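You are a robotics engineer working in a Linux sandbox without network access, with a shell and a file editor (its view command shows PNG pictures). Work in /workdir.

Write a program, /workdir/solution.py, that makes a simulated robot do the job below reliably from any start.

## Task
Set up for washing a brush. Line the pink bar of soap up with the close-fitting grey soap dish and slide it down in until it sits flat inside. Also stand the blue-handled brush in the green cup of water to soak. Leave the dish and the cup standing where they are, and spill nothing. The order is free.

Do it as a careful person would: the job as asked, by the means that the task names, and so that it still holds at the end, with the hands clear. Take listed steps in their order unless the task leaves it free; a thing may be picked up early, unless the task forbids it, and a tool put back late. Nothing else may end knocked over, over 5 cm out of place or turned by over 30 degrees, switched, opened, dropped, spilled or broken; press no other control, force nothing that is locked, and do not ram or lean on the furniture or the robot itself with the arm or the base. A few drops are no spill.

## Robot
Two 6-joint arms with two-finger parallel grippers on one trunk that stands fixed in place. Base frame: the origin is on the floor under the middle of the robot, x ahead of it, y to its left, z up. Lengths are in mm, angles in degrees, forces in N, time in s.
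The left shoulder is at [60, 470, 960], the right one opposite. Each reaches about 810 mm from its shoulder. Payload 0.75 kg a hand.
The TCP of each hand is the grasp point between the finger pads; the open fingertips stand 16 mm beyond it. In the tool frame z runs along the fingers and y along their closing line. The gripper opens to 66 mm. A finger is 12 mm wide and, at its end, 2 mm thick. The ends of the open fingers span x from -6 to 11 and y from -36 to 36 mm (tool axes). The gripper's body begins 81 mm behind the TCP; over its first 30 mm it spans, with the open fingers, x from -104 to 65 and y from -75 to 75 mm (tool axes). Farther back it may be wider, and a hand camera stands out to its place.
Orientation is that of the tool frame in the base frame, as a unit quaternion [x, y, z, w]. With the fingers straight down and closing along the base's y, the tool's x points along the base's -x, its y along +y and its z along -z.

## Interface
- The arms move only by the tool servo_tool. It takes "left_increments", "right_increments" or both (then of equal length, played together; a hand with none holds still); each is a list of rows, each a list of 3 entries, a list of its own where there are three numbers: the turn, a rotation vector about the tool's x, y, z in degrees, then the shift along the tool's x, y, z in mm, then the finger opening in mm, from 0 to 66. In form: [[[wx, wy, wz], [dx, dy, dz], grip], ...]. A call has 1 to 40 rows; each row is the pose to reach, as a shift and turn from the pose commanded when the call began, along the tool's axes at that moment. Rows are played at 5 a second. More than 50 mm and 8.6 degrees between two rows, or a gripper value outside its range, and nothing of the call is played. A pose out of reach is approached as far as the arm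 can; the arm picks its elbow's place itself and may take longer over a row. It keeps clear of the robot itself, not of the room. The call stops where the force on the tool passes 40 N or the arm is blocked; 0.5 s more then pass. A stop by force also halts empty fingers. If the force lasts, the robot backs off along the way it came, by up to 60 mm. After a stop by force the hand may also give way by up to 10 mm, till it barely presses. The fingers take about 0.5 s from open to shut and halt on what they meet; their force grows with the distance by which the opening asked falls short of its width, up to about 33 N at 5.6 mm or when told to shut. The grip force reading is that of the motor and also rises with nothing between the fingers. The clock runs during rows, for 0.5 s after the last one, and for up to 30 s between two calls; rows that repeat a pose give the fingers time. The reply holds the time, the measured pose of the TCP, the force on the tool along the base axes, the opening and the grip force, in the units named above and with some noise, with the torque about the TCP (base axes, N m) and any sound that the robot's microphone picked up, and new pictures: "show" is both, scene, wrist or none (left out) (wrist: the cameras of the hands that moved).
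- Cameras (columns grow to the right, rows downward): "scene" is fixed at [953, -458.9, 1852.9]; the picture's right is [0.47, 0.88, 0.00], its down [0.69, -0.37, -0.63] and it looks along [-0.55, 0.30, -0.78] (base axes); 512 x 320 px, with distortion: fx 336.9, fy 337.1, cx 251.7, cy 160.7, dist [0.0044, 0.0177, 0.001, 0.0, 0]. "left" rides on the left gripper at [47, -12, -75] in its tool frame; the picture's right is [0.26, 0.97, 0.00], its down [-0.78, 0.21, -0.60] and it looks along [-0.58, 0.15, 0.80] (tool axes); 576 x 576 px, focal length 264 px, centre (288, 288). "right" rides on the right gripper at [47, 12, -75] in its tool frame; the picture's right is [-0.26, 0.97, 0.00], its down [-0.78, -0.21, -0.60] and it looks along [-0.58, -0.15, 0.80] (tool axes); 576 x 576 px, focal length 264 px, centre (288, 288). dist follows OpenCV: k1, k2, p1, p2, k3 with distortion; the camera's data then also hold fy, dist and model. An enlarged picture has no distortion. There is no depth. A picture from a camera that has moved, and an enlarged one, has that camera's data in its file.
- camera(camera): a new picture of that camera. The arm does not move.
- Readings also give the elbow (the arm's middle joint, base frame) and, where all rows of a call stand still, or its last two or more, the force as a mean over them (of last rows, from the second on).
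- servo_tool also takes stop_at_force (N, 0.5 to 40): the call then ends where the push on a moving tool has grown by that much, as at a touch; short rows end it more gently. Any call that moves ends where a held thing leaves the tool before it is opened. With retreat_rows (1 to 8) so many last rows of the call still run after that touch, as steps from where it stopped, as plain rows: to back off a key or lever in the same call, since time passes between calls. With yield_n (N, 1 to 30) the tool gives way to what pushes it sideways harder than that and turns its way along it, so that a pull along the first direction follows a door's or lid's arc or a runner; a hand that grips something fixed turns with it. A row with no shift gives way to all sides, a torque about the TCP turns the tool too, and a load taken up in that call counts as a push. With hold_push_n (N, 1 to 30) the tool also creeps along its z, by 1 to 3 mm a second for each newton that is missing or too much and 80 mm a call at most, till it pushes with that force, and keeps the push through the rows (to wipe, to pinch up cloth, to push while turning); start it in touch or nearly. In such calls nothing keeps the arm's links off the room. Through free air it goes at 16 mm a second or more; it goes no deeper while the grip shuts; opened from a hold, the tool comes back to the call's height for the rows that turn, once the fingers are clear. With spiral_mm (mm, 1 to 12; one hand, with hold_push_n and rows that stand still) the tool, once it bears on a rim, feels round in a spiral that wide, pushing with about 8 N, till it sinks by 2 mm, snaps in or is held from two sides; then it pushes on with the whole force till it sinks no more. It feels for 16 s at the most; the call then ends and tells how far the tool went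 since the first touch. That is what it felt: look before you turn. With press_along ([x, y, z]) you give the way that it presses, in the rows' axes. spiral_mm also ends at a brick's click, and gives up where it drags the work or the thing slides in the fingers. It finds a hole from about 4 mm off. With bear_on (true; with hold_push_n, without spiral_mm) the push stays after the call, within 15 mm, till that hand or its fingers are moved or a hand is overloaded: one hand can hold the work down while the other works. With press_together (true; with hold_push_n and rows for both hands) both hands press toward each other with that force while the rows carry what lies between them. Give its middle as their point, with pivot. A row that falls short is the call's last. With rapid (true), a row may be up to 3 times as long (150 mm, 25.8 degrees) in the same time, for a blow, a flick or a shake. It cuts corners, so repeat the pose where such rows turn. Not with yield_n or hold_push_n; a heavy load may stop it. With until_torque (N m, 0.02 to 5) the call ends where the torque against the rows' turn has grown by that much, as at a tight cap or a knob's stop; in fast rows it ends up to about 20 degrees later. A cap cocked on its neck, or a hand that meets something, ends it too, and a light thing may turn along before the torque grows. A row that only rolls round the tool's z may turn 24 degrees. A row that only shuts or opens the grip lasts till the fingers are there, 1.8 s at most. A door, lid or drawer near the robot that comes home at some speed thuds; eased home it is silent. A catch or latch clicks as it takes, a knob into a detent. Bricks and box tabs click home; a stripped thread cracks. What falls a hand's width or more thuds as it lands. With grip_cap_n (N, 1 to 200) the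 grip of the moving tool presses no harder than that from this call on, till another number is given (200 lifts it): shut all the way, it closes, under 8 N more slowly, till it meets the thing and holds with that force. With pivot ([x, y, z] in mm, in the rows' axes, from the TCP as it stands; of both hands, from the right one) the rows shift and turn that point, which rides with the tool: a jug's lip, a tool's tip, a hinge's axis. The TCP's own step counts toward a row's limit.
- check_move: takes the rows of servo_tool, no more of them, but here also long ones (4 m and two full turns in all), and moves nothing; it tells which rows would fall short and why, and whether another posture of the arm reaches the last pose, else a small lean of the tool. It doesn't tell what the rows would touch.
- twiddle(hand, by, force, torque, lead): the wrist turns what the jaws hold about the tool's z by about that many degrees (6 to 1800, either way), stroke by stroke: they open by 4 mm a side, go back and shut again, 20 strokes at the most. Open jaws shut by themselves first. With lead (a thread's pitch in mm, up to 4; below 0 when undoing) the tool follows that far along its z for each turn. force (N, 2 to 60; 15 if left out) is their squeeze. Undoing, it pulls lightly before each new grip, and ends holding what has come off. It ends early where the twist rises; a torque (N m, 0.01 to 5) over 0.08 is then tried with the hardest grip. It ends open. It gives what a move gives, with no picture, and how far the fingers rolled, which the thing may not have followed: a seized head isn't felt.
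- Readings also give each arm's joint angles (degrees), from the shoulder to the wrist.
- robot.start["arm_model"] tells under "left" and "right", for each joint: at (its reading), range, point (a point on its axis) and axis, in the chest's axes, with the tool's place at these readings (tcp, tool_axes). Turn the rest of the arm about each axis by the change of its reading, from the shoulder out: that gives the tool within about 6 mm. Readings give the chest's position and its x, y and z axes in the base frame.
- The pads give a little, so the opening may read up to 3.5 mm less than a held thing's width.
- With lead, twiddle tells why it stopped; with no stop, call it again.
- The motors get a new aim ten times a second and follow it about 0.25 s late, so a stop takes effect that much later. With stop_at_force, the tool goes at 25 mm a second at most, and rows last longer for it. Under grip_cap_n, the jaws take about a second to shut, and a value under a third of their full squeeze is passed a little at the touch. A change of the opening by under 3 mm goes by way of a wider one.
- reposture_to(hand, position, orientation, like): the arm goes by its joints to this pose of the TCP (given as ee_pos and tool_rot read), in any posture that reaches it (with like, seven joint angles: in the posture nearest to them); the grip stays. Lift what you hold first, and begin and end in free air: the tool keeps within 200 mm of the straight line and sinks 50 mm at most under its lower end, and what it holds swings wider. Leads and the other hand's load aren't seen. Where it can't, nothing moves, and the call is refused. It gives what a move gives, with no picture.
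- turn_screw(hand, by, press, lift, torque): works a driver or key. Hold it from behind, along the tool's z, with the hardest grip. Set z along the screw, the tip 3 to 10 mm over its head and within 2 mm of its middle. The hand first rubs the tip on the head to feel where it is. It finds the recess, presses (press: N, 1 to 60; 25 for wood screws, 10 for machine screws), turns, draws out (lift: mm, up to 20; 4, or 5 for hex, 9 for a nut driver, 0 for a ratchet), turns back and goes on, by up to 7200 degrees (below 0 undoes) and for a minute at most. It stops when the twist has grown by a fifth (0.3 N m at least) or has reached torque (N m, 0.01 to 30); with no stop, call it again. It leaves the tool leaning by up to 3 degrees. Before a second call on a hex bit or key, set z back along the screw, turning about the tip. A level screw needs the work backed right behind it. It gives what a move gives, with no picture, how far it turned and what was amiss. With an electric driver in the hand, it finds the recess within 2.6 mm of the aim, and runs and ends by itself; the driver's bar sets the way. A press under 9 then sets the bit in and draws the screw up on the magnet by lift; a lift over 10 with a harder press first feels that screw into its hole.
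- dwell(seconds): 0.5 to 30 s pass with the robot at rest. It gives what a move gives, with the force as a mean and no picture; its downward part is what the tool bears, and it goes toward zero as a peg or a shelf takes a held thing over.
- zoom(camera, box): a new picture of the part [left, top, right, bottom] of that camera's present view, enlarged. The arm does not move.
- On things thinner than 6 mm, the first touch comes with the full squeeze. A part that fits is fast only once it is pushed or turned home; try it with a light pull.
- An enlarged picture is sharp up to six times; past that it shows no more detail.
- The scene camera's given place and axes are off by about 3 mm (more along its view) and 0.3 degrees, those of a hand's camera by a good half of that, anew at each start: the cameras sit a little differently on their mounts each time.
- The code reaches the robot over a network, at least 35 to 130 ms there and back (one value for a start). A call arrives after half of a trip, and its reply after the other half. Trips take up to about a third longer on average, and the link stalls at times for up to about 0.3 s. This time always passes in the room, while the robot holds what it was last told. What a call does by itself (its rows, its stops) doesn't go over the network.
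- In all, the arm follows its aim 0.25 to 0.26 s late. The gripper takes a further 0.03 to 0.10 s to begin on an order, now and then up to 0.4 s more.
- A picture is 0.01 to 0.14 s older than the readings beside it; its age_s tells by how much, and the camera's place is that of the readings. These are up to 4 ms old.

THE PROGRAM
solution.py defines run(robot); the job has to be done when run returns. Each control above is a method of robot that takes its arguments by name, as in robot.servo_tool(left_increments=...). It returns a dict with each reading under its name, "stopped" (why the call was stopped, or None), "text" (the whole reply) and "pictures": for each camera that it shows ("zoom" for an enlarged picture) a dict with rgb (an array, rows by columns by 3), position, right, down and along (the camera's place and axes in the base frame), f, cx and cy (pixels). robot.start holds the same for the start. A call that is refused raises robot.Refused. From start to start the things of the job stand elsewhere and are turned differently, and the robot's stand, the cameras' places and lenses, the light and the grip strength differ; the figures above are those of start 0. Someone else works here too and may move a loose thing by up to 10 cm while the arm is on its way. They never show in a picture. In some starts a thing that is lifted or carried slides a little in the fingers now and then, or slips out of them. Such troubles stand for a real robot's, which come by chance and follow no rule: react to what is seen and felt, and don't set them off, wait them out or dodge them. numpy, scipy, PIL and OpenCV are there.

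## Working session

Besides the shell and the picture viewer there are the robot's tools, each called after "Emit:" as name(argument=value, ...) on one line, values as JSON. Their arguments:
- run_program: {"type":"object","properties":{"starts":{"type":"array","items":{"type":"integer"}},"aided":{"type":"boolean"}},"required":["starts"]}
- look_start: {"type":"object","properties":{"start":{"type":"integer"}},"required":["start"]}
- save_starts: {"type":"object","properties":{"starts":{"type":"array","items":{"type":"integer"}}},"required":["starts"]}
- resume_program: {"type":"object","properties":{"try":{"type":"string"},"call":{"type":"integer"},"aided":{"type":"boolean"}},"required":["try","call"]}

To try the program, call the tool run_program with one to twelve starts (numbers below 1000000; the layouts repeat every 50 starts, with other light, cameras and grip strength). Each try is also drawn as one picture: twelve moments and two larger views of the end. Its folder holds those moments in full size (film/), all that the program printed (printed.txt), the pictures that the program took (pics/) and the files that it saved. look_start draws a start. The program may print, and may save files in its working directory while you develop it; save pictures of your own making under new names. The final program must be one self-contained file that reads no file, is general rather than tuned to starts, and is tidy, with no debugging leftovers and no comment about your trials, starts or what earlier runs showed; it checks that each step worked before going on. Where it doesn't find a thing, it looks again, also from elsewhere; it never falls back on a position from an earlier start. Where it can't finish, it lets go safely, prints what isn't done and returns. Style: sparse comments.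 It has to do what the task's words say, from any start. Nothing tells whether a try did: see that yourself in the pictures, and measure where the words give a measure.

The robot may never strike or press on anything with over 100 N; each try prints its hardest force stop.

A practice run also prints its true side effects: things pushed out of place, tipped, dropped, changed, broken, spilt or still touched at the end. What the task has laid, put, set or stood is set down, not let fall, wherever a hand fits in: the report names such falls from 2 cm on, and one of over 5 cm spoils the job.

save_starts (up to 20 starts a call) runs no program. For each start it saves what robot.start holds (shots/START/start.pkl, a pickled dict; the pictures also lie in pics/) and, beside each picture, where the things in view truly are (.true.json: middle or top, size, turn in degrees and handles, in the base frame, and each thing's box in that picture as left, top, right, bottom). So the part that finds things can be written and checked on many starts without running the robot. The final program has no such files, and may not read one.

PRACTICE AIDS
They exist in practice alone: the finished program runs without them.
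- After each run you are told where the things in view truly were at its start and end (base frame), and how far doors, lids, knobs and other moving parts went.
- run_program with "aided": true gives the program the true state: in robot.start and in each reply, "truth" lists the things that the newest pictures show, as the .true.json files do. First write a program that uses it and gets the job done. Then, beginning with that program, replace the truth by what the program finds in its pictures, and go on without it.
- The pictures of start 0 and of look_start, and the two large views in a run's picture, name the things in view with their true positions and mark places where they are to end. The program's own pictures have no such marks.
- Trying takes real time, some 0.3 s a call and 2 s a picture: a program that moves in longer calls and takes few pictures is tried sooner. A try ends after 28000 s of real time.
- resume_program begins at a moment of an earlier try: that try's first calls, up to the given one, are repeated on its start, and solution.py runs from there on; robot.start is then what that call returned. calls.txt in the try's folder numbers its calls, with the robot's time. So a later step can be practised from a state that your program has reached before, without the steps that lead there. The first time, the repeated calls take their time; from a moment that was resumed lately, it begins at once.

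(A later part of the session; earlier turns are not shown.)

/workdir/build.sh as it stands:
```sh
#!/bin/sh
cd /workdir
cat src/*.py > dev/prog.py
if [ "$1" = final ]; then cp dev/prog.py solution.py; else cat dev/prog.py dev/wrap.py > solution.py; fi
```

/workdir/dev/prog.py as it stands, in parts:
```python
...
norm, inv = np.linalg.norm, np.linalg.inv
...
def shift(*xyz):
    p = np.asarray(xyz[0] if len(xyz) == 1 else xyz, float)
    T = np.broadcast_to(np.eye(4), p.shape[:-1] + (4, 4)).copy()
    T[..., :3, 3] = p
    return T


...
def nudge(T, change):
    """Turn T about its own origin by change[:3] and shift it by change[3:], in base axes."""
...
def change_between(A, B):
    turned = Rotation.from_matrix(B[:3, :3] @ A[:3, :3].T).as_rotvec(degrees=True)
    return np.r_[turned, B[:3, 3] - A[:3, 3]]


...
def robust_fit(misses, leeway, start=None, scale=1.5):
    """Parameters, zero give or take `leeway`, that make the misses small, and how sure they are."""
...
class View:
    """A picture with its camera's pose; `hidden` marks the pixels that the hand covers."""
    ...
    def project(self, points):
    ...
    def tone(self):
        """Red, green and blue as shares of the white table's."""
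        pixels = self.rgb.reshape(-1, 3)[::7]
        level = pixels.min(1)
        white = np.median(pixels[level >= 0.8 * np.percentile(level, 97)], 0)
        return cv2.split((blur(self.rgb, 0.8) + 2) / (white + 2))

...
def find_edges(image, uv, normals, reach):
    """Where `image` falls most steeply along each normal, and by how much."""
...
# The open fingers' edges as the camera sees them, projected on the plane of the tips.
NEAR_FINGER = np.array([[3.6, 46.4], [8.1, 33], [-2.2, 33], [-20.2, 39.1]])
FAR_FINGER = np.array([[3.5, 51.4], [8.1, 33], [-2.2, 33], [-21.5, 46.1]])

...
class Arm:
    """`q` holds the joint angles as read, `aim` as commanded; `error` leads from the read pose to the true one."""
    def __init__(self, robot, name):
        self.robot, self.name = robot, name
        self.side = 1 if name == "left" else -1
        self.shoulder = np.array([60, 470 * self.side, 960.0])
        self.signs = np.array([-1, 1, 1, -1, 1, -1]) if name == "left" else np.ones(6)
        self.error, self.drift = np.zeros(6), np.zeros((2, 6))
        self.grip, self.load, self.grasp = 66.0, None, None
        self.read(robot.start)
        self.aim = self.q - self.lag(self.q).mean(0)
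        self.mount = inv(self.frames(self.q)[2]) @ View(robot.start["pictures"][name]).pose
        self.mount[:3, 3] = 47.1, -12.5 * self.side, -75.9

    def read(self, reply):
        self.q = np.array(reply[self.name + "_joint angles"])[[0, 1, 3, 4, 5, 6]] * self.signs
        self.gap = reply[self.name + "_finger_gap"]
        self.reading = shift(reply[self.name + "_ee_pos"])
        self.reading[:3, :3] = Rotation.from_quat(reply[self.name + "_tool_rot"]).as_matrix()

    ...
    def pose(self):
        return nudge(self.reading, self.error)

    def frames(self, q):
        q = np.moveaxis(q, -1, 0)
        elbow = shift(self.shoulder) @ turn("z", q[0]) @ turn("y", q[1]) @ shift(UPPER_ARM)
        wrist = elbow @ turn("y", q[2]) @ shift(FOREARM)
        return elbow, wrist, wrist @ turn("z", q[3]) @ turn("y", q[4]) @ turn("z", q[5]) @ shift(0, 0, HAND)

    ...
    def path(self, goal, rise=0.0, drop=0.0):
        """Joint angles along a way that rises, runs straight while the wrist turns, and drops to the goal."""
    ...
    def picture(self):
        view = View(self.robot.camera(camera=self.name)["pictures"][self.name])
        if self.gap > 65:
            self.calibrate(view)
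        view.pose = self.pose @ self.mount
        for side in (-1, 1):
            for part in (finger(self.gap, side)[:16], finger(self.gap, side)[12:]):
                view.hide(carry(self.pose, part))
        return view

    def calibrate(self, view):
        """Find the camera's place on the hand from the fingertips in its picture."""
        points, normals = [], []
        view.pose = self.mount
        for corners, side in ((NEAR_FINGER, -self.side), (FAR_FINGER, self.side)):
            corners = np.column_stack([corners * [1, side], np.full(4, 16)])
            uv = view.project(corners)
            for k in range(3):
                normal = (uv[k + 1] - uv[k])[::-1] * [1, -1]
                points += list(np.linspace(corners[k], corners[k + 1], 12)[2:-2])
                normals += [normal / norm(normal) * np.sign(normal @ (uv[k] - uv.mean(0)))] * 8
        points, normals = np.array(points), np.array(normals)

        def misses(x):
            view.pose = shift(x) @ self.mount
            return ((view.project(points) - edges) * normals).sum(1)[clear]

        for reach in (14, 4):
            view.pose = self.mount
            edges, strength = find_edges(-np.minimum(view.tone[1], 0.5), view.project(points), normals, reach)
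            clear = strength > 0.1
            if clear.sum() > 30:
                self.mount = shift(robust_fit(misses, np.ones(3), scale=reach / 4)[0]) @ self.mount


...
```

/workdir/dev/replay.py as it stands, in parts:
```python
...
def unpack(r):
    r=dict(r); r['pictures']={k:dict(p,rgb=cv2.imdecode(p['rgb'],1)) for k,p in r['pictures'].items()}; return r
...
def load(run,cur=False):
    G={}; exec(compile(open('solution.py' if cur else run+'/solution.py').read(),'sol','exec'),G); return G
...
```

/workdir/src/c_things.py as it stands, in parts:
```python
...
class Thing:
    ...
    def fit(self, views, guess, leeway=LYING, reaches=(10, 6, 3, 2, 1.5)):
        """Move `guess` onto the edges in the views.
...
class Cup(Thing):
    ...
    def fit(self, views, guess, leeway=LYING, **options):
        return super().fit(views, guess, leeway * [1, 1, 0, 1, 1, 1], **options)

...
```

View /workdir/runs/009_start9/film.png

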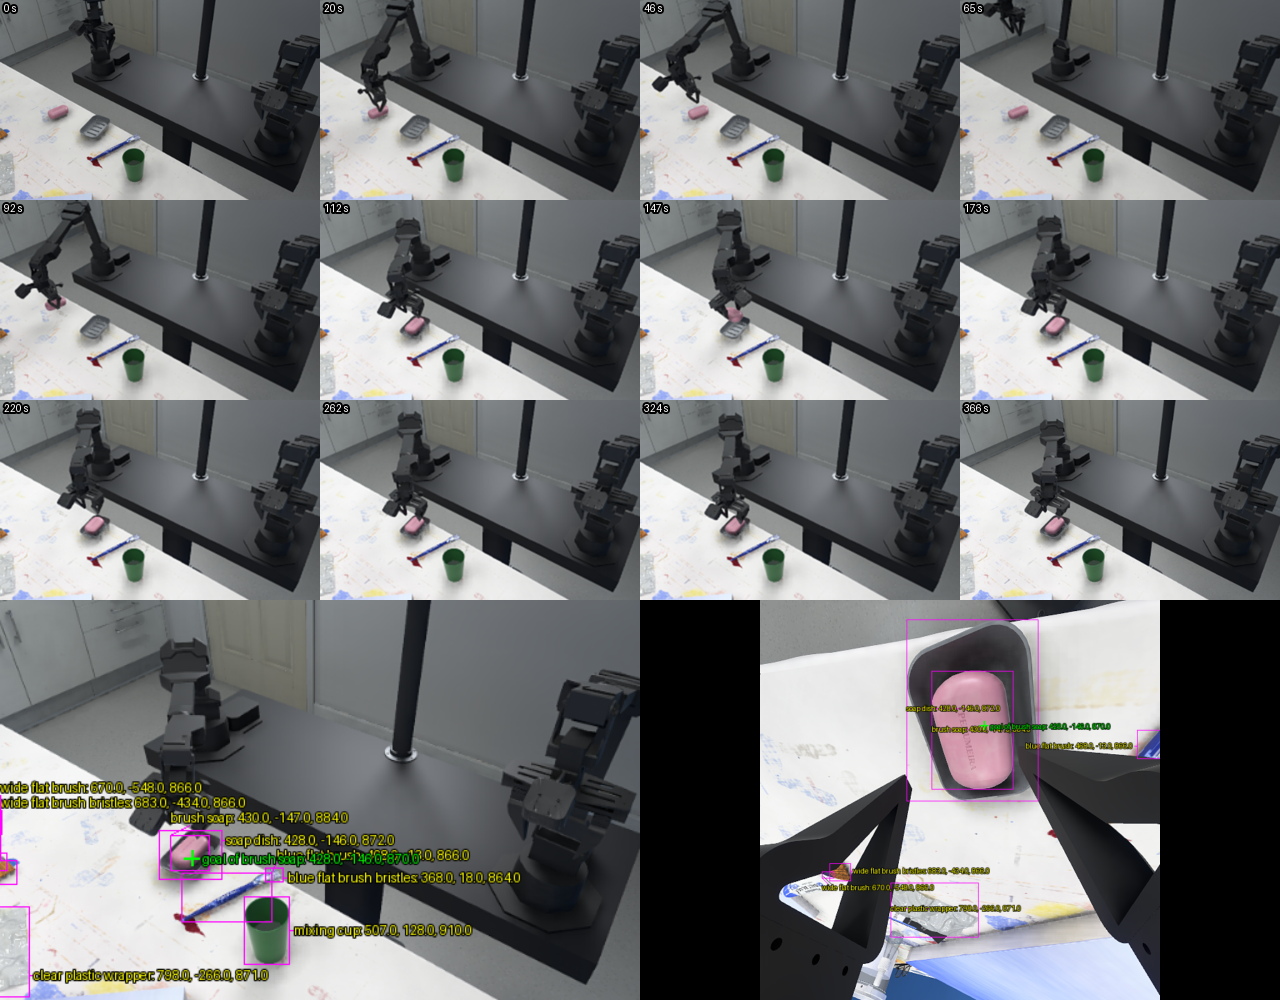

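```bash
cd /workdir; python - <<'E'
import re
for s in (1,2,3,5,6,7,9,12):
    L=open(f'runs/009_start{s}/printed.txt').read().splitlines(); print('== start',s)
    for i,l in enumerate(L):
        if re.search(r'grip \w+ 0 ',l):
            hand=[x for x in L[:i] if ' hand ' in x][-1]; fit=[x for x in L[:i] if 'fit soap' in x][-1]; g=[x for x in L[:i] if 'GRASP' in x][-1]
            nxt=[]
            for x in L[i+1:]:
                if 'GRASP' in x or 'RELEASED' in x: break
                if 'inhand' in x: nxt.append(re.sub(r' +',' ',re.sub(r'yaw.*pitch|roll.*','',x.split('inhand')[1])))
                if 'STOPPED' in x: nxt.append('SLIP '+re.search(r'row \d+',x)[0])
            hz=float(hand.split('at [')[1].split(']')[0].split()[2]); mz=hand.split('mount [')[1].split(']')[0].split()[2]; sz=float(fit.split('[')[1].split(']')[0].split()[2])
            print(l.split()[0],'tilt',g.split('tilt')[1].split()[0],'dz %.1f'%(hz-sz),'mz',mz,'gap',l.split()[5],'F',l.split()[7],'|'.join(nxt[:1]+nxt[1:][-1:]))
E
```

```text
== start 1
#36 tilt -10 dz 6.2 mz -75.3 gap 53.1 F 32.8  [-6.1 -1.2 -6.6] 15.0 | [-6.0 -1.4 -6.0] 13.0 
== start 2
#26 tilt 15 dz 12.3 mz -69.0 gap 53.6 F 21.6  [ -1.4 0.8 -13.5] 12.0 | [ -2.0 0.8 -12.5] 12.4 
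#76 tilt 15 dz 11.4 mz -73.3 gap 53.6 F 22.1  [ -2.0 -0.8 -12.6] 13.6 | [ -2.0 -0.6 -12.4] 13.8 
#123 tilt 15 dz 10.3 mz -73.0 gap 53.6 F 21.3 SLIP row 10
#149 tilt 15 dz 7.0 mz -74.1 gap 53.6 F 21.1  [ 1.9 -0.7 -9.8] 12.6 | [ 1.9 -0.3 -9.5] 12.9 
#195 tilt 15 dz 9.9 mz -73.0 gap 53.6 F 21.7  [ -0.9 -0.9 -12.7] 12.9 | [ -0.9 -0.8 -12.2] 13.4 
#243 tilt 15 dz 11.3 mz -73.3 gap 53.6 F 21.6  [ 0.0 -0.9 -14.1] 13.4 | [ -1.9 -0.8 -19.4] 12.3 
#292 tilt 15 dz 8.6 mz -73.4 gap 53.6 F 21.7 SLIP row 10
#319 tilt 15 dz 8.2 mz -74.4 gap 53.6 F 21.8  [ -0.3 -0.3 -11.2] 12.4 | [ -0.4 -0.1 -10.5] 13.1 
== start 3
#29 tilt -30 dz 6.8 mz -73.4 gap 53.8 F 28.3  [ -5.7 -1.4 -10.3] 29.8 |SLIP row 8
#60 tilt -35 dz 5.4 mz -73.4 gap 53.6 F 28.2  [-6.1 -1.2 -9.7] 32.4 | [ -3.5 -1.7 -12.2] 32.4 
#122 tilt -35 dz -4.0 mz -78.6 gap 53.3 F 29.1 SLIP row 10
#166 tilt -35 dz 5.2 mz -80.4 gap 52.9 F 28.6  [ 0.9 2.8 -13.8] 36.1 | [ 0.3 2.8 -13.6] 34.9 
#227 tilt -35 dz 6.5 mz -71.2 gap 53.6 F 28.2  [ -6.8 -2.1 -14.3] 36.0 | [ -6.6 -2.2 -12.5] 34.6 
#291 tilt -35 dz 10.9 mz -71.5 gap 53.1 F 28.5 SLIP row 8
#320 tilt -35 dz 2.9 mz -76.9 gap 53.3 F 28.5  [ -7.2 -0.3 -12.0] 36.2 | [ -7.2 -0.2 -11.8] 34.5 
#371 tilt -35 dz -3.1 mz -79.1 gap 53.3 F 28.4  [-8.3 0.8 -6.5] 37.3 | [-8.8 0.3 -6.1] 38.1 
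== start 5
#28 tilt 15 dz 12.7 mz -71.2 gap 53.5 F 26.7 SLIP row 9
#56 tilt 15 dz 11.9 mz -71.6 gap 53.5 F 26.8  [ -2.1 0.7 -12.4] 11.0 | [ -3.4 1.0 -14.9] 11.1 
#107 tilt 15 dz 8.6 mz -74.5 gap 54.0 F 26.1 SLIP row 10
#135 tilt 15 dz 11.3 mz -74.9 gap 54.0 F 26.4 SLIP row 4
#166 tilt 15 dz 13.7 mz -78.1 gap 53.2 F 26.1  [ -5.9 -1.0 -14.5] 14.5 | [ -5.9 -0.9 -14.2] 14.4 
#218 tilt 15 dz 7.4 mz -73.8 gap 54.0 F 26.5  [ 1.4 -0.7 -10.3] 13.8 | [ 1.3 -0.6 -10.0] 14.0 
#272 tilt 15 dz 10.0 mz -74.7 gap 54.0 F 26.6 SLIP row 10
#314 tilt 15 dz 8.3 mz -74.7 gap 53.5 F 26.7 SLIP row 10
== start 6
#30 tilt -35 dz 5.1 mz -74.7 gap 54.3 F 20.7  [-6.7 -0.6 -8.6] -34.8 | [-6.5 -1.1 -6.9] -33.5 
#83 tilt -35 dz 11.3 mz -75.5 gap 53.8 F 20.3  [ 0.3 -0.1 -15.7] 33.2 | [ 0.1 -0.8 -13.0] 28.8 
#150 tilt -35 dz -0.1 mz -111.1 gap 0.0 F 16.3 
#183 tilt -35 dz -2.5 mz -111.5 gap 0.0 F 15.7 
#214 tilt -35 dz 1.6 mz -126.4 gap 0.0 F 16.3 
#246 tilt -35 dz 0.9 mz -138.7 gap 0.0 F 15.7 
#277 tilt -35 dz 3.4 mz -141.5 gap 0.0 F 16.0 
#311 tilt -35 dz 5.1 mz -141.9 gap 0.0 F 16.5 
== start 7
#29 tilt -20 dz 6.7 mz -73.0 gap 53.4 F 32.5  [-5.5 -1.2 -8.6] 22.0 | [-5.7 -0.7 -6.8] 21.5 
#81 tilt -35 dz 2.4 mz -80.5 gap 53.1 F 32.6  [-4.2 2.3 -9.0] -34.0 | [-4.9 2.6 -7.2] -32.7 
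#185 tilt -30 dz 10.5 mz -71.6 gap 52.8 F 32.5  [ -1.4 0.8 -14.9] 30.1 | [ -1.8 1.6 -12.7] 28.4 
#236 tilt -30 dz 8.1 mz -72.1 gap 52.8 F 32.5  [ -2.4 1.0 -14.3] -29.4 | [ -3.2 1.4 -12.5] -30.4 
== start 9
#28 tilt -5 dz 9.2 mz -71.6 gap 53.7 F 23.0 SLIP row 9
#53 tilt -5 dz 9.9 mz -72.1 gap 53.7 F 22.3 SLIP row 9
#79 tilt -5 dz 8.8 mz -72.4 gap 53.7 F 22.7  [-4.5 0.5 -9.4] -10.7 | [-4.8 0.5 -9.9] -11.0 
#121 tilt -5 dz 9.9 mz -73.5 gap 53.9 F 21.9  [ -3.1 -0.8 -13.5] -10.1 | [ -3.3 -0.8 -12.5] -7.6 
#170 tilt -5 dz 6.7 mz -73.9 gap 53.5 F 23.0 SLIP row 10
#198 tilt -5 dz 10.6 mz -73.4 gap 53.9 F 21.8 SLIP row 10
#225 tilt -5 dz 9.0 mz -73.5 gap 53.9 F 22.1  [ -3.9 -0.9 -11.4] -7.7 | [-4.0 -0.7 -9.8] -6.1 
#276 tilt -5 dz 9.2 mz -73.9 gap 53.5 F 23.0  [ -5.4 -1.1 -11.3] -7.6 | [-5.5 -1.2 -9.8] -6.0 
== start 12
#50 tilt 15 dz 11.3 mz -69.8 gap 53.9 F 24.7  [ -1.2 0.6 -13.1] 10.9 | [ -1.9 0.3 -11.7] 12.4 
#104 tilt -20 dz 10.8 mz -73.3 gap 53.5 F 24.2  [ -4.2 -0.7 -15.2] -19.9 |SLIP row 5
#159 tilt -25 dz 7.8 mz -84.4 gap 52.6 F 24.5 SLIP row 8
#188 tilt -20 dz 9.6 mz -84.4 gap 0.0 F 20.0 
#216 tilt -20 dz 11.5 mz -84.8 gap 0.0 F 19.5 
#249 tilt -20 dz 13.9 mz -84.8 gap 0.0 F 18.6 
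#282 tilt -20 dz 5.8 mz -84.8 gap 52.8 F 24.9  [-7.7 0.8 -9.7] -20.5 | [-6.8 1.7 -7.5] -15.7 
```

```bash
cd /workdir; python - <<'E'
import pickle,numpy as np
for s in (5,9,2,3):
    log=pickle.load(open(f'runs/009_start{s}/log.pkl','rb'))
    for i,(n,k,r) in enumerate(log):
        if isinstance(r,dict) and r.get('stopped'):
            p=log[i-1][2]
            rows=k['right_increments']
            print(s,i,len(rows),r['stopped'][:18],'dt %.2f'%(r['clock']-p['clock']),'gap',r['right_finger_gap'],'dz %.1f'%(r['right_ee_pos'][2]-p['right_ee_pos'][2]),[round(np.linalg.norm(x[1])) for x in rows], r.get('sound'))
log=pickle.load(open(f'runs/009_start5/log.pkl','rb')); print(log[29][2]['text'])
E
```

```text
5 29 9 stopped in row 9 ( dt 2.80 gap 0.0 dz 48.4 [11, 23, 34, 45, 56, 63, 67, 68, 68] None
5 108 10 stopped in row 10  dt 3.00 gap 0.0 dz 50.1 [11, 22, 33, 44, 55, 66, 72, 75, 77, 77] None
5 137 4 stopped in row 4 ( dt 1.60 gap 0.0 dz 7.0 [2, 2, 2, 2] None
5 273 10 stopped in row 10  dt 3.30 gap 0.0 dz 47.7 [11, 22, 32, 43, 54, 64, 71, 74, 75, 75] None
5 315 10 stopped in row 10  dt 2.80 gap 0.0 dz 51.4 [11, 23, 34, 45, 57, 68, 75, 78, 79, 79] None
9 29 9 stopped in row 9 ( dt 2.30 gap 0.0 dz 48.3 [11, 23, 34, 45, 56, 63, 66, 67, 67] None
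9 54 9 stopped in row 9 ( dt 2.70 gap 0.0 dz 49.2 [12, 23, 35, 46, 57, 64, 68, 69, 69] None
9 171 10 stopped in row 10  dt 2.70 gap 0.0 dz 47.0 [10, 21, 31, 41, 51, 61, 67, 70, 71, 71] None
9 199 10 stopped in row 10  dt 2.70 gap 0.0 dz 48.4 [10, 21, 31, 41, 51, 62, 68, 71, 72, 72] None
2 124 10 stopped in row 10  dt 2.80 gap 0.0 dz 50.1 [11, 23, 35, 46, 57, 69, 76, 79, 80, 80] None
2 293 10 stopped in row 10  dt 3.40 gap 0.0 dz 50.6 [11, 22, 34, 45, 56, 67, 74, 78, 79, 79] NoneTraceback (most recent call last):
  File "<stdin>", line 8, in <module>
KeyError: 'clock'
```

```bash
cd /workdir; cat dev/tips.py | head -40; cat > dev/s_m.py <<'E'
import sys,pickle; sys.path.insert(0,'dev')
from prog import *
from replay import *
np.set_printoptions(precision=1,suppress=True,linewidth=200,floatmode='fixed')
class R: pass
M={'left':[],'right':[]}
for i in range(50):
    r=R(); r.start=pickle.load(open(f'shots/{i}/start.pkl','rb'))
    for n in M:
        a=Arm(r,n); m0=a.mount.copy(); a.calibrate(View(r.start['pictures'][n])); M[n].append(a.mount[:3,3]-m0[:3,3])
for n in M: print(n,np.median(M[n],0),np.std(M[n],0))
for s in (1,2,3,5,6,7,9,12):
    log=pickle.load(open(f'runs/009_start{s}/log.pkl','rb')); r=R(); r.start=unpack(log[0][2]); out=[M['right'][s]]
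    for n,k,rep in log[:30]:
        if n=='camera' and k['camera']=='right' and rep['right_finger_gap']>65:
            a=Arm(r,'right'); m0=a.mount.copy(); a.calibrate(View(unpack(rep)['pictures']['right'])); out.append(a.mount[:3,3]-m0[:3,3])
    print(s,*out)
E
python dev/s_m.py
```

```text
import pickle,cv2,numpy as np,sys
sys.path.insert(0,'dev')
from reg import *
np.set_printoptions(precision=2,suppress=True,linewidth=200)
T=np.array([[[165,276],[204.5,255],[211.5,274],[204,314]],[[410,215],[370,212.5],[370.5,238],[391,277]]],float)
def lines(img,T):
    g=blur(img.astype(np.float32).mean(2),0.7); out=[]
    for f in T:
        cen=f.mean(0); Ls=[]
        for a,b in zip(f[:-1],f[1:]):
            t=np.linspace(.2,.8,12)[:,None]; p=a+(b-a)*t; d=(b-a)/np.linalg.norm(b-a); n=np.array([d[1],-d[0]]); n*=np.sign(n@(p.mean(0)-cen))
            s=np.arange(-9,9.01,.25); pr=sample(g,p[:,None]+s[None,:,None]*n); gr=pr[:,4:]-pr[:,:-4]
            k=gr.argmax(1)
            if gr.max(1).min()<22: return None
            e=p+s[2:-2][k][:,None]*n
            c=e.mean(0); v=np.linalg.svd(e-c)[2][1]
            if np.abs((e-c)@v).max()>0.8: return None
            Ls.append((c,v))
        X=lambda l,m:np.linalg.solve([l[1],m[1]],[l[0]@l[1],m[0]@m[1]])
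        A,B=X(Ls[0],Ls[1]),X(Ls[1],Ls[2]); u=lambda v:v/np.linalg.norm(v)
        out.append([A+40*u(Ls[0][0]-A),A,B,B+40*u(Ls[2][0]-B)])
    return np.array(out)
for h in ('right','left'):
    res=[];M=[]
    for i in range(50):
        s=pickle.load(open(f'shots/{i}/start.pkl','rb')); im=s['pictures'][h]['rgb']
        v=View(s['pictures'][h]); p=np.array(s[h+'_ee_pos']); R=Rot.from_quat(s[h+'_tool_rot']).as_matrix()
        if h=='left': im=im[:,::-1]
        t=lines(im,T)
        if t is not None: t=lines(im,t)
        if t is not None: res.append(t); M.append(R.T@(v.p-p))
    res=np.array(res); M=np.array(M); print(h,len(res),res.mean(0).reshape(-1,2).tolist(),res.std(0).ravel(),M.mean(0),M.std(0))
    c=res[:,:,1:3].mean((1,2)); print(np.corrcoef(np.c_[c,M].T)[:2,2:])
    m=res.mean(0)
    if h=='left': m[...,0]=575-m[...,0]
    vv=v.moved(M.mean(0),R.T@v.R)
    for f,sg in zip(m,(-1,1) if h=='right' else (1,-1)):
        d=vv.ray(f); print('on y',(vv.p+d*((33*sg-vv.p[1])/d[:,1:2]))[1:3].tolist()); print('on z',np.round(vv.p+d*((16-vv.p[2])/d[:,2:]),2).tolist())
left [-1.4  0.3  2.0] [1.5 1.3 1.9]
right [-0.8 -0.2  1.7] [1.4 1.0 1.6]Traceback (most recent call last):
  File "/workdir/dev/s_m.py", line 15, in <module>
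    if n=='camera' and k['camera']=='right' and rep['right_finger_gap']>65:
                                                ~~~^^^^^^^^^^^^^^^^^^^^
KeyError: 'right_finger_gap'
```

```bash
cd /workdir; python - <<'E'
s=open('src/e_arm.py').read()
old=s[s.index("    def calibrate(self, view):"):]
new='''    def calibrate(self, view):
        """Find the camera's place on the hand from the open fingertips; the clearest picture so far counts."""
        points, normals = [], []
        view.pose = self.nominal_mount
        for corners, side in ((NEAR_FINGER, -self.side), (FAR_FINGER, self.side)):
            corners = np.column_stack([corners * [1, side], np.full(4, 16)])
            uv = view.project(corners)
            for k in range(3):
                normal = (uv[k + 1] - uv[k])[::-1] * [1, -1]
                points += list(np.linspace(corners[k], corners[k + 1], 12)[2:-2])
                normals += [normal / norm(normal) * np.sign(normal @ (uv[k] - uv.mean(0)))] * 8
        points, normals = np.array(points), np.array(normals)

        def misses(x):
            return ((view.project(points - x) - edges) * normals).sum(1)

        x = np.zeros(3)
        for reach in (14, 4):
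            edges, strength = find_edges(-view.tone[1], view.project(points - x), normals, reach)
            x = robust_fit(misses, np.ones(3), x, scale=reach / 4)[0]
        clarity = np.percentile(strength * (np.abs(misses(x)) < 1.5), 20)
        if clarity > self.clarity and norm(x) < 8:
            self.mount, self.clarity = shift(x) @ self.nominal_mount, clarity
'''
s=s.replace(old,new)
s=s.replace('''        self.mount = inv(self.frames(self.q)[2]) @ View(robot.start["pictures"][name]).pose
        self.mount[:3, 3] = 47.1, -12.5 * self.side, -75.9
''','''        self.nominal_mount = inv(self.frames(self.q)[2]) @ View(robot.start["pictures"][name]).pose
        self.nominal_mount[:3, 3] = 47.1, -12.5 * self.side, -75.9
        self.mount, self.clarity = self.nominal_mount, 0.05
        self.calibrate(View(robot.start["pictures"][name]))
''')
open('src/e_arm.py','w').write(s)
E
./build.sh
cat > dev/s_m.py <<'E'
import sys,pickle; sys.path.insert(0,'dev')
from prog import *
from replay import *
np.set_printoptions(precision=1,suppress=True,linewidth=200,floatmode='fixed')
class R: pass
M={'left':[],'right':[]}
for i in range(50):
    r=R(); r.start=pickle.load(open(f'shots/{i}/start.pkl','rb'))
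    for n in M:
        a=Arm(r,n)
        if a.clarity>0.05: M[n].append(a.mount[:3,3]-a.nominal_mount[:3,3])
for n in M: print(n,len(M[n]),np.median(M[n],0),np.std(M[n],0))
for s in (1,2,3,5,6,7,9,12):
    log=pickle.load(open(f'runs/009_start{s}/log.pkl','rb')); r=R(); r.start=unpack(log[0][2]); a=Arm(r,'right'); out=[a.mount[:3,3]-a.nominal_mount[:3,3],'%.2f'%a.clarity]; gap=66
    for n,k,rep in log[:40]:
        gap=rep.get('right_finger_gap',gap)
        if n=='camera' and k['camera']=='right' and gap>65:
            a.clarity=-1; a.calibrate(View(unpack(rep)['pictures']['right'])); out+=[a.mount[:3,3]-a.nominal_mount[:3,3],'%.2f'%a.clarity]
    print(s,*out)
E
python dev/s_m.py
```

```text
left 50 [-1.2  0.2  0.7] [1.4 1.3 1.9]
right 50 [-0.7 -0.1  0.6] [1.4 1.0 1.5]
1 [-1.9  0.7 -0.2] 0.55 [-2.0  0.7 -0.2] 0.50 [-1.9  0.6 -0.2] 0.50 [-1.9  0.6 -0.2] 0.49 [-2.1  0.7  0.2] 0.31
2 [-2.3  0.1  1.0] 0.41 [-2.4  0.1  1.0] 0.41 [-2.4  0.1  1.0] 0.41 [-2.4  0.1  1.0] 0.38 [-2.5  0.1  1.2] 0.07
3 [-1.0 -1.6  1.9] 0.44 [-1.1 -1.6  1.9] 0.54 [-1.1 -1.6  1.9] 0.52 [-1.1 -1.6  1.9] 0.51 [-1.1 -1.6  1.8] 0.35
5 [-3.8 -0.8  0.5] 0.33 [-3.8 -0.8  0.5] 0.51 [-3.8 -0.8  0.6] 0.49 [-3.8 -0.8  0.6] 0.48 [-3.8 -0.8  0.5] 0.00
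6 [-0.4  0.9  0.7] 0.43 [-0.4  0.9  0.7] 0.38 [-0.4  0.9  0.7] 0.32 [-0.4  0.9  0.7] 0.31 [-0.5  0.9  0.7] 0.20
7 [-1.7  1.5  2.0] 0.44 [-1.7  1.6  1.9] 0.37 [-1.7  1.6  1.9] 0.31 [-1.7  1.6  1.9] 0.30 [-1.8  1.6  2.2] 0.19
9 [ 1.3 -0.9  0.9] 0.16 [ 1.2 -0.9  1.1] 0.47 [ 1.2 -0.9  1.1] 0.45 [ 1.2 -0.9  1.1] 0.43 [ 1.2 -0.9  1.1] 0.27
12 [-1.8  0.0  1.9] 0.53 [-1.9  0.0  2.0] 0.47 [-1.8  0.0  1.9] 0.32 [-1.8  0.0  1.9] 0.49
```

```bash
cd /workdir; python - <<'E'
s=open('src/e_arm.py').read()
old=s[s.index("    def calibrate(self, view):"):]
new='''    def calibrate(self, view):
        """The camera's pose on the hand, from the open fingertips in its picture."""
        view.pose = inv(self.frames(self.q)[2]) @ view.pose
        view.pose[:3, 3] = 47.1, -12.5 * self.side, -75.9
        points, normals = [], []
        for corners, side in ((NEAR_FINGER, -self.side), (FAR_FINGER, self.side)):
            corners = np.column_stack([corners * [1, side], np.full(4, 15.5)])
            uv = view.project(corners)
            for k in range(3):
                normal = (uv[k + 1] - uv[k])[::-1] * [1, -1]
                points += list(np.linspace(corners[k], corners[k + 1], 12)[2:-2])
                normals += [normal / norm(normal) * np.sign(normal @ (uv[k] - uv.mean(0)))] * 8
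        points, normals = np.array(points), np.array(normals)

        def misses(x):
            return ((view.project(points - x) - edges) * normals).sum(1)

        x = np.zeros(3)
        for reach in (14, 4):
            edges = find_edges(-view.tone[1], view.project(points - x), normals, reach)[0]
            x = robust_fit(misses, np.ones(3), x, scale=reach / 4)[0]
        agreeing = (np.abs(misses(x)) < 1.5).mean()
        return shift(x) @ view.pose if agreeing > 0.7 and norm(x) < 9 else view.pose
'''
s=s.replace(old,new)
old=s[s.index("        self.nominal_mount = inv("):s.index("    def read(self")]
s=s.replace(old,'        self.mount = self.calibrate(View(robot.start["pictures"][name]))\n\n')
s=s.replace('''        if self.gap > 65:
            self.calibrate(view)
''','')
s=s.replace("NEAR_FINGER = np.array([[3.6, 46.4], [8.1, 33], [-2.2, 33], [-20.2, 39.1]])","NEAR_FINGER = np.array([[4.4, 46.4], [8.9, 33], [-1.4, 33], [-19.4, 39.1]])")
s=s.replace("FAR_FINGER = np.array([[3.5, 51.4], [8.1, 33], [-2.2, 33], [-21.5, 46.1]])","FAR_FINGER = np.array([[4.3, 51.4], [8.9, 33], [-1.4, 33], [-20.7, 46.1]])")
open('src/e_arm.py','w').write(s)
E
./build.sh
cat > dev/s_e.py <<'E'
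import sys,pickle,re; sys.path.insert(0,'dev')
from prog import *
from replay import *
np.set_printoptions(precision=1,suppress=True,linewidth=200,floatmode='fixed')
class R: pass
def nums(s): return np.array(s.split(),float)
DATA={}
for s in (1,2,3,5,6,7,9,12):
    log=pickle.load(open(f'runs/009_start{s}/log.pkl','rb')); r=R(); r.start=unpack(log[0][2]); A={n:Arm(r,n) for n in ('left','right')}
    state={}; last=r.start
    for i,(n,k,rep) in enumerate(log):
        if isinstance(rep,dict) and 'right_joint angles' in rep: last=rep
        state[i]=last
    for l in open(f'runs/009_start{s}/printed.txt'):
        m=re.search(r'#(\d+) hand (\w+) located True err \[(.*?)\] mount \[(.*?)\]',l)
        if not m: continue
        a=A[m[2]]; a.read(state[int(m[1])]); mo=a.mount.copy(); mo[:3,3]=nums(m[4])
        if norm(mo[:3,3]-a.mount[:3,3])>15: continue
        true=nudge(a.reading,nums(m[3]))@mo@inv(a.mount)
        DATA.setdefault((s,m[2]),(a,[]))[1].append((a.q.copy(),a.reading.copy(),true,int(m[1])))
pickle.dump({k:(v[0].name,v[1]) for k,v in DATA.items()},open('dev/errs.pkl','wb'))
E1=[];E2=[]
for key,(a,D) in DATA.items():
    for (q0,r0,t0,n0),(q1,r1,t1,n1) in zip(D,D[1:]):
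        if np.abs(q1-q0).max()<20: continue
        e1=change_between(nudge(r1,change_between(r0,t0)),t1)
        def model(q,x): return shift(x[6:])@a.frames(q+x[:6])[2]
        x=robust_fit(lambda x:change_between(model(q0,x),t0)*[4,4,4,2,2,2],np.array([.6,.6,.8,2,2,2,5,5,2]),scale=100)[0]
        e2=change_between(model(q1,x),t1); E1.append(e1); E2.append(e2)
        if n0<100: print(key,n0,q1-q0,e1,e2,x)
print(np.sqrt(np.mean(np.square(E1),0)),np.sqrt(np.mean(np.square(E2),0)),np.abs(E1).max(0),np.abs(E2).max(0))
E
python dev/s_e.py
```

```text
(1, 'left') 56 [-23.8  21.4 -33.1  -7.4  -8.8 -25.4] [-0.3  0.7  0.1 -0.5  1.2 -0.4] [ 0.3 -0.1  0.0  1.3  1.3 -0.5] [-0.3  0.0  0.3 -0.3 -0.3 -3.5 -4.9 -5.4 -0.4]
(1, 'left') 58 [ 24.5 -20.6  31.7   8.5   8.9  29.4] [ 0.4 -0.7 -0.0  0.3 -1.3  0.4] [-0.1  0.0  0.2 -1.5 -1.4  0.1] [-0.4  0.1  0.2 -0.0 -0.2 -3.5 -3.9 -4.2 -0.1]
(1, 'left') 78 [-24.1  20.4 -31.3  -8.6  -8.8 -28.8] [-0.4  0.9  0.0 -0.4  0.9 -0.2] [ 0.1 -0.1 -0.0  0.9  0.7 -0.0] [-0.3  0.0  0.3 -0.2 -0.2 -3.6 -4.8 -5.5 -0.4]
(1, 'left') 80 [ 24.3 -21.0  32.4   8.6   7.9  29.0] [ 0.4 -0.9 -0.0  0.1 -0.8  0.1] [-0.1  0.0  0.1 -1.6 -1.0 -0.1] [-0.4  0.1  0.2 -0.0 -0.2 -3.6 -3.9 -4.5 -0.0]
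(1, 'left') 99 [-24.6  21.3 -33.2  -8.3  -8.2 -29.4] [-0.3  0.9 -0.1 -0.1  0.9 -0.0] [ 0.2 -0.1  0.0  1.4  0.3 -0.5] [-0.3  0.0  0.3 -0.2 -0.2 -3.6 -4.9 -5.5 -0.4]
(2, 'right') 28 [ 11.1  36.0 -61.7   3.1  28.1   2.1] [-0.3 -0.9 -1.7  0.4  1.8 -2.5] [-0.4 -0.2 -0.1 -2.0  2.3 -1.4] [ 0.5 -0.0  0.1 -3.7 -0.0  0.1 -3.8  5.2 -0.0]
(3, 'right') 62 [ -6.1  46.1 -79.6  66.3  34.0 247.2] [-1.6  1.8 -0.1  3.9  1.3  3.7] [-0.2  0.4 -0.0 -0.5  0.9 -0.1] [-0.5 -0.1  0.5  1.1 -0.8  2.9 -2.4 -6.1 -0.6]
(5, 'right') 59 [  7.6  32.7 -55.7  13.9  24.6 -49.6] [-0.6 -0.0 -1.0 -1.3 -0.4 -2.4] [-0.2  0.1 -0.2 -2.2  0.2 -1.2] [ 0.1  0.1  0.1 -2.3  0.3  2.5 -2.7  3.6 -0.2]
(6, 'right') 33 [  27.2   16.4  -28.8  -37.3  -43.4 -200.6] [ 1.0  0.4  0.1 -1.7 -1.0  1.0] [ 0.6  0.7  0.1 -2.0 -1.6 -0.4] [-0.0  0.3 -0.2 -0.3 -0.1  0.2  4.8  1.4 -0.1]
(6, 'right') 54 [  6.0   1.4  -4.9 -20.0  10.7   3.7] [ 0.0 -0.2  0.1  0.0 -0.3  0.2] [ 0.3 -0.4 -0.2  0.9 -0.3  1.6] [-0.2  0.2  0.0  1.0 -0.2 -0.4  3.3 -0.4 -0.2]
(7, 'right') 32 [  32.4   12.2  -19.6  -41.9    5.3 -193.9] [ -4.0   2.4  -1.0   2.2 -11.2  -9.9] [-0.2  0.2  0.1  1.4 -4.7 -1.6] [ -1.3   0.2  -0.0   3.4   1.6  -3.9   7.6 -12.5  -0.1]
(9, 'right') 26 [ -2.9   0.4 -17.8   5.9  25.0 174.6] [ 0.5  0.6  0.3 -0.1 -0.6  0.2] [ 0.6  0.4  0.1  0.0 -0.3  0.4] [-0.3 -0.4  0.3  1.1 -1.6  0.8 -7.0 -4.6 -0.1]
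(9, 'right') 82 [ 24.1  21.2 -35.9   0.8  21.8  -0.5] [ 0.3  0.8  0.3 -2.4  2.2  0.1] [ 0.1 -0.1 -0.1 -1.5  1.6 -0.7] [-0.4 -0.3  0.2  1.8 -1.1  0.5 -5.6 -5.1 -0.1]
(9, 'right') 98 [   3.5  -15.4   24.0   -8.5  -22.0 -175.7] [ 0.1 -0.6 -0.0 -0.3  0.0 -0.1] [-0.1 -0.6  0.1 -0.1  0.3 -0.5] [-0.3 -0.3  0.0  1.8 -1.2  0.8 -5.7 -6.0 -0.2]
(12, 'right') 24 [ -8.1   6.6 -19.6   6.3  16.7 162.6] [-1.0  0.7 -0.7 -0.0 -1.0 -1.2] [-0.3  0.4 -0.1 -0.6  1.0  0.3] [ 0.2  0.1  0.3 -3.3 -1.4  0.7 -4.5  1.7 -0.6]
(12, 'right') 55 [ 15.6  24.9 -45.9  -8.0  27.7  40.0] [ 0.9 -0.8 -1.1  0.3 -1.0  1.2] [ 0.2 -0.0 -0.2 -1.5 -2.8  0.0] [ 0.4  0.2  0.2 -3.5 -0.9  0.8 -3.5  3.7 -0.4]
(12, 'right') 75 [   1.3   -6.4   12.0   -2.1   -8.8 -174.5] [-0.1 -0.5  0.3 -0.4  0.2  0.2] [-0.3 -0.4 -0.1 -0.2 -0.6 -0.8] [ 0.4  0.1  0.1 -3.2 -1.0  1.0 -4.8  0.7 -0.4]
[1.0 0.9 0.5 1.4 2.6 2.1] [0.3 0.3 0.1 2.0 1.5 0.8] [ 4.0  2.8  1.7  3.9 11.2  9.9] [0.6 0.7 0.4 4.4 4.7 1.7]
```

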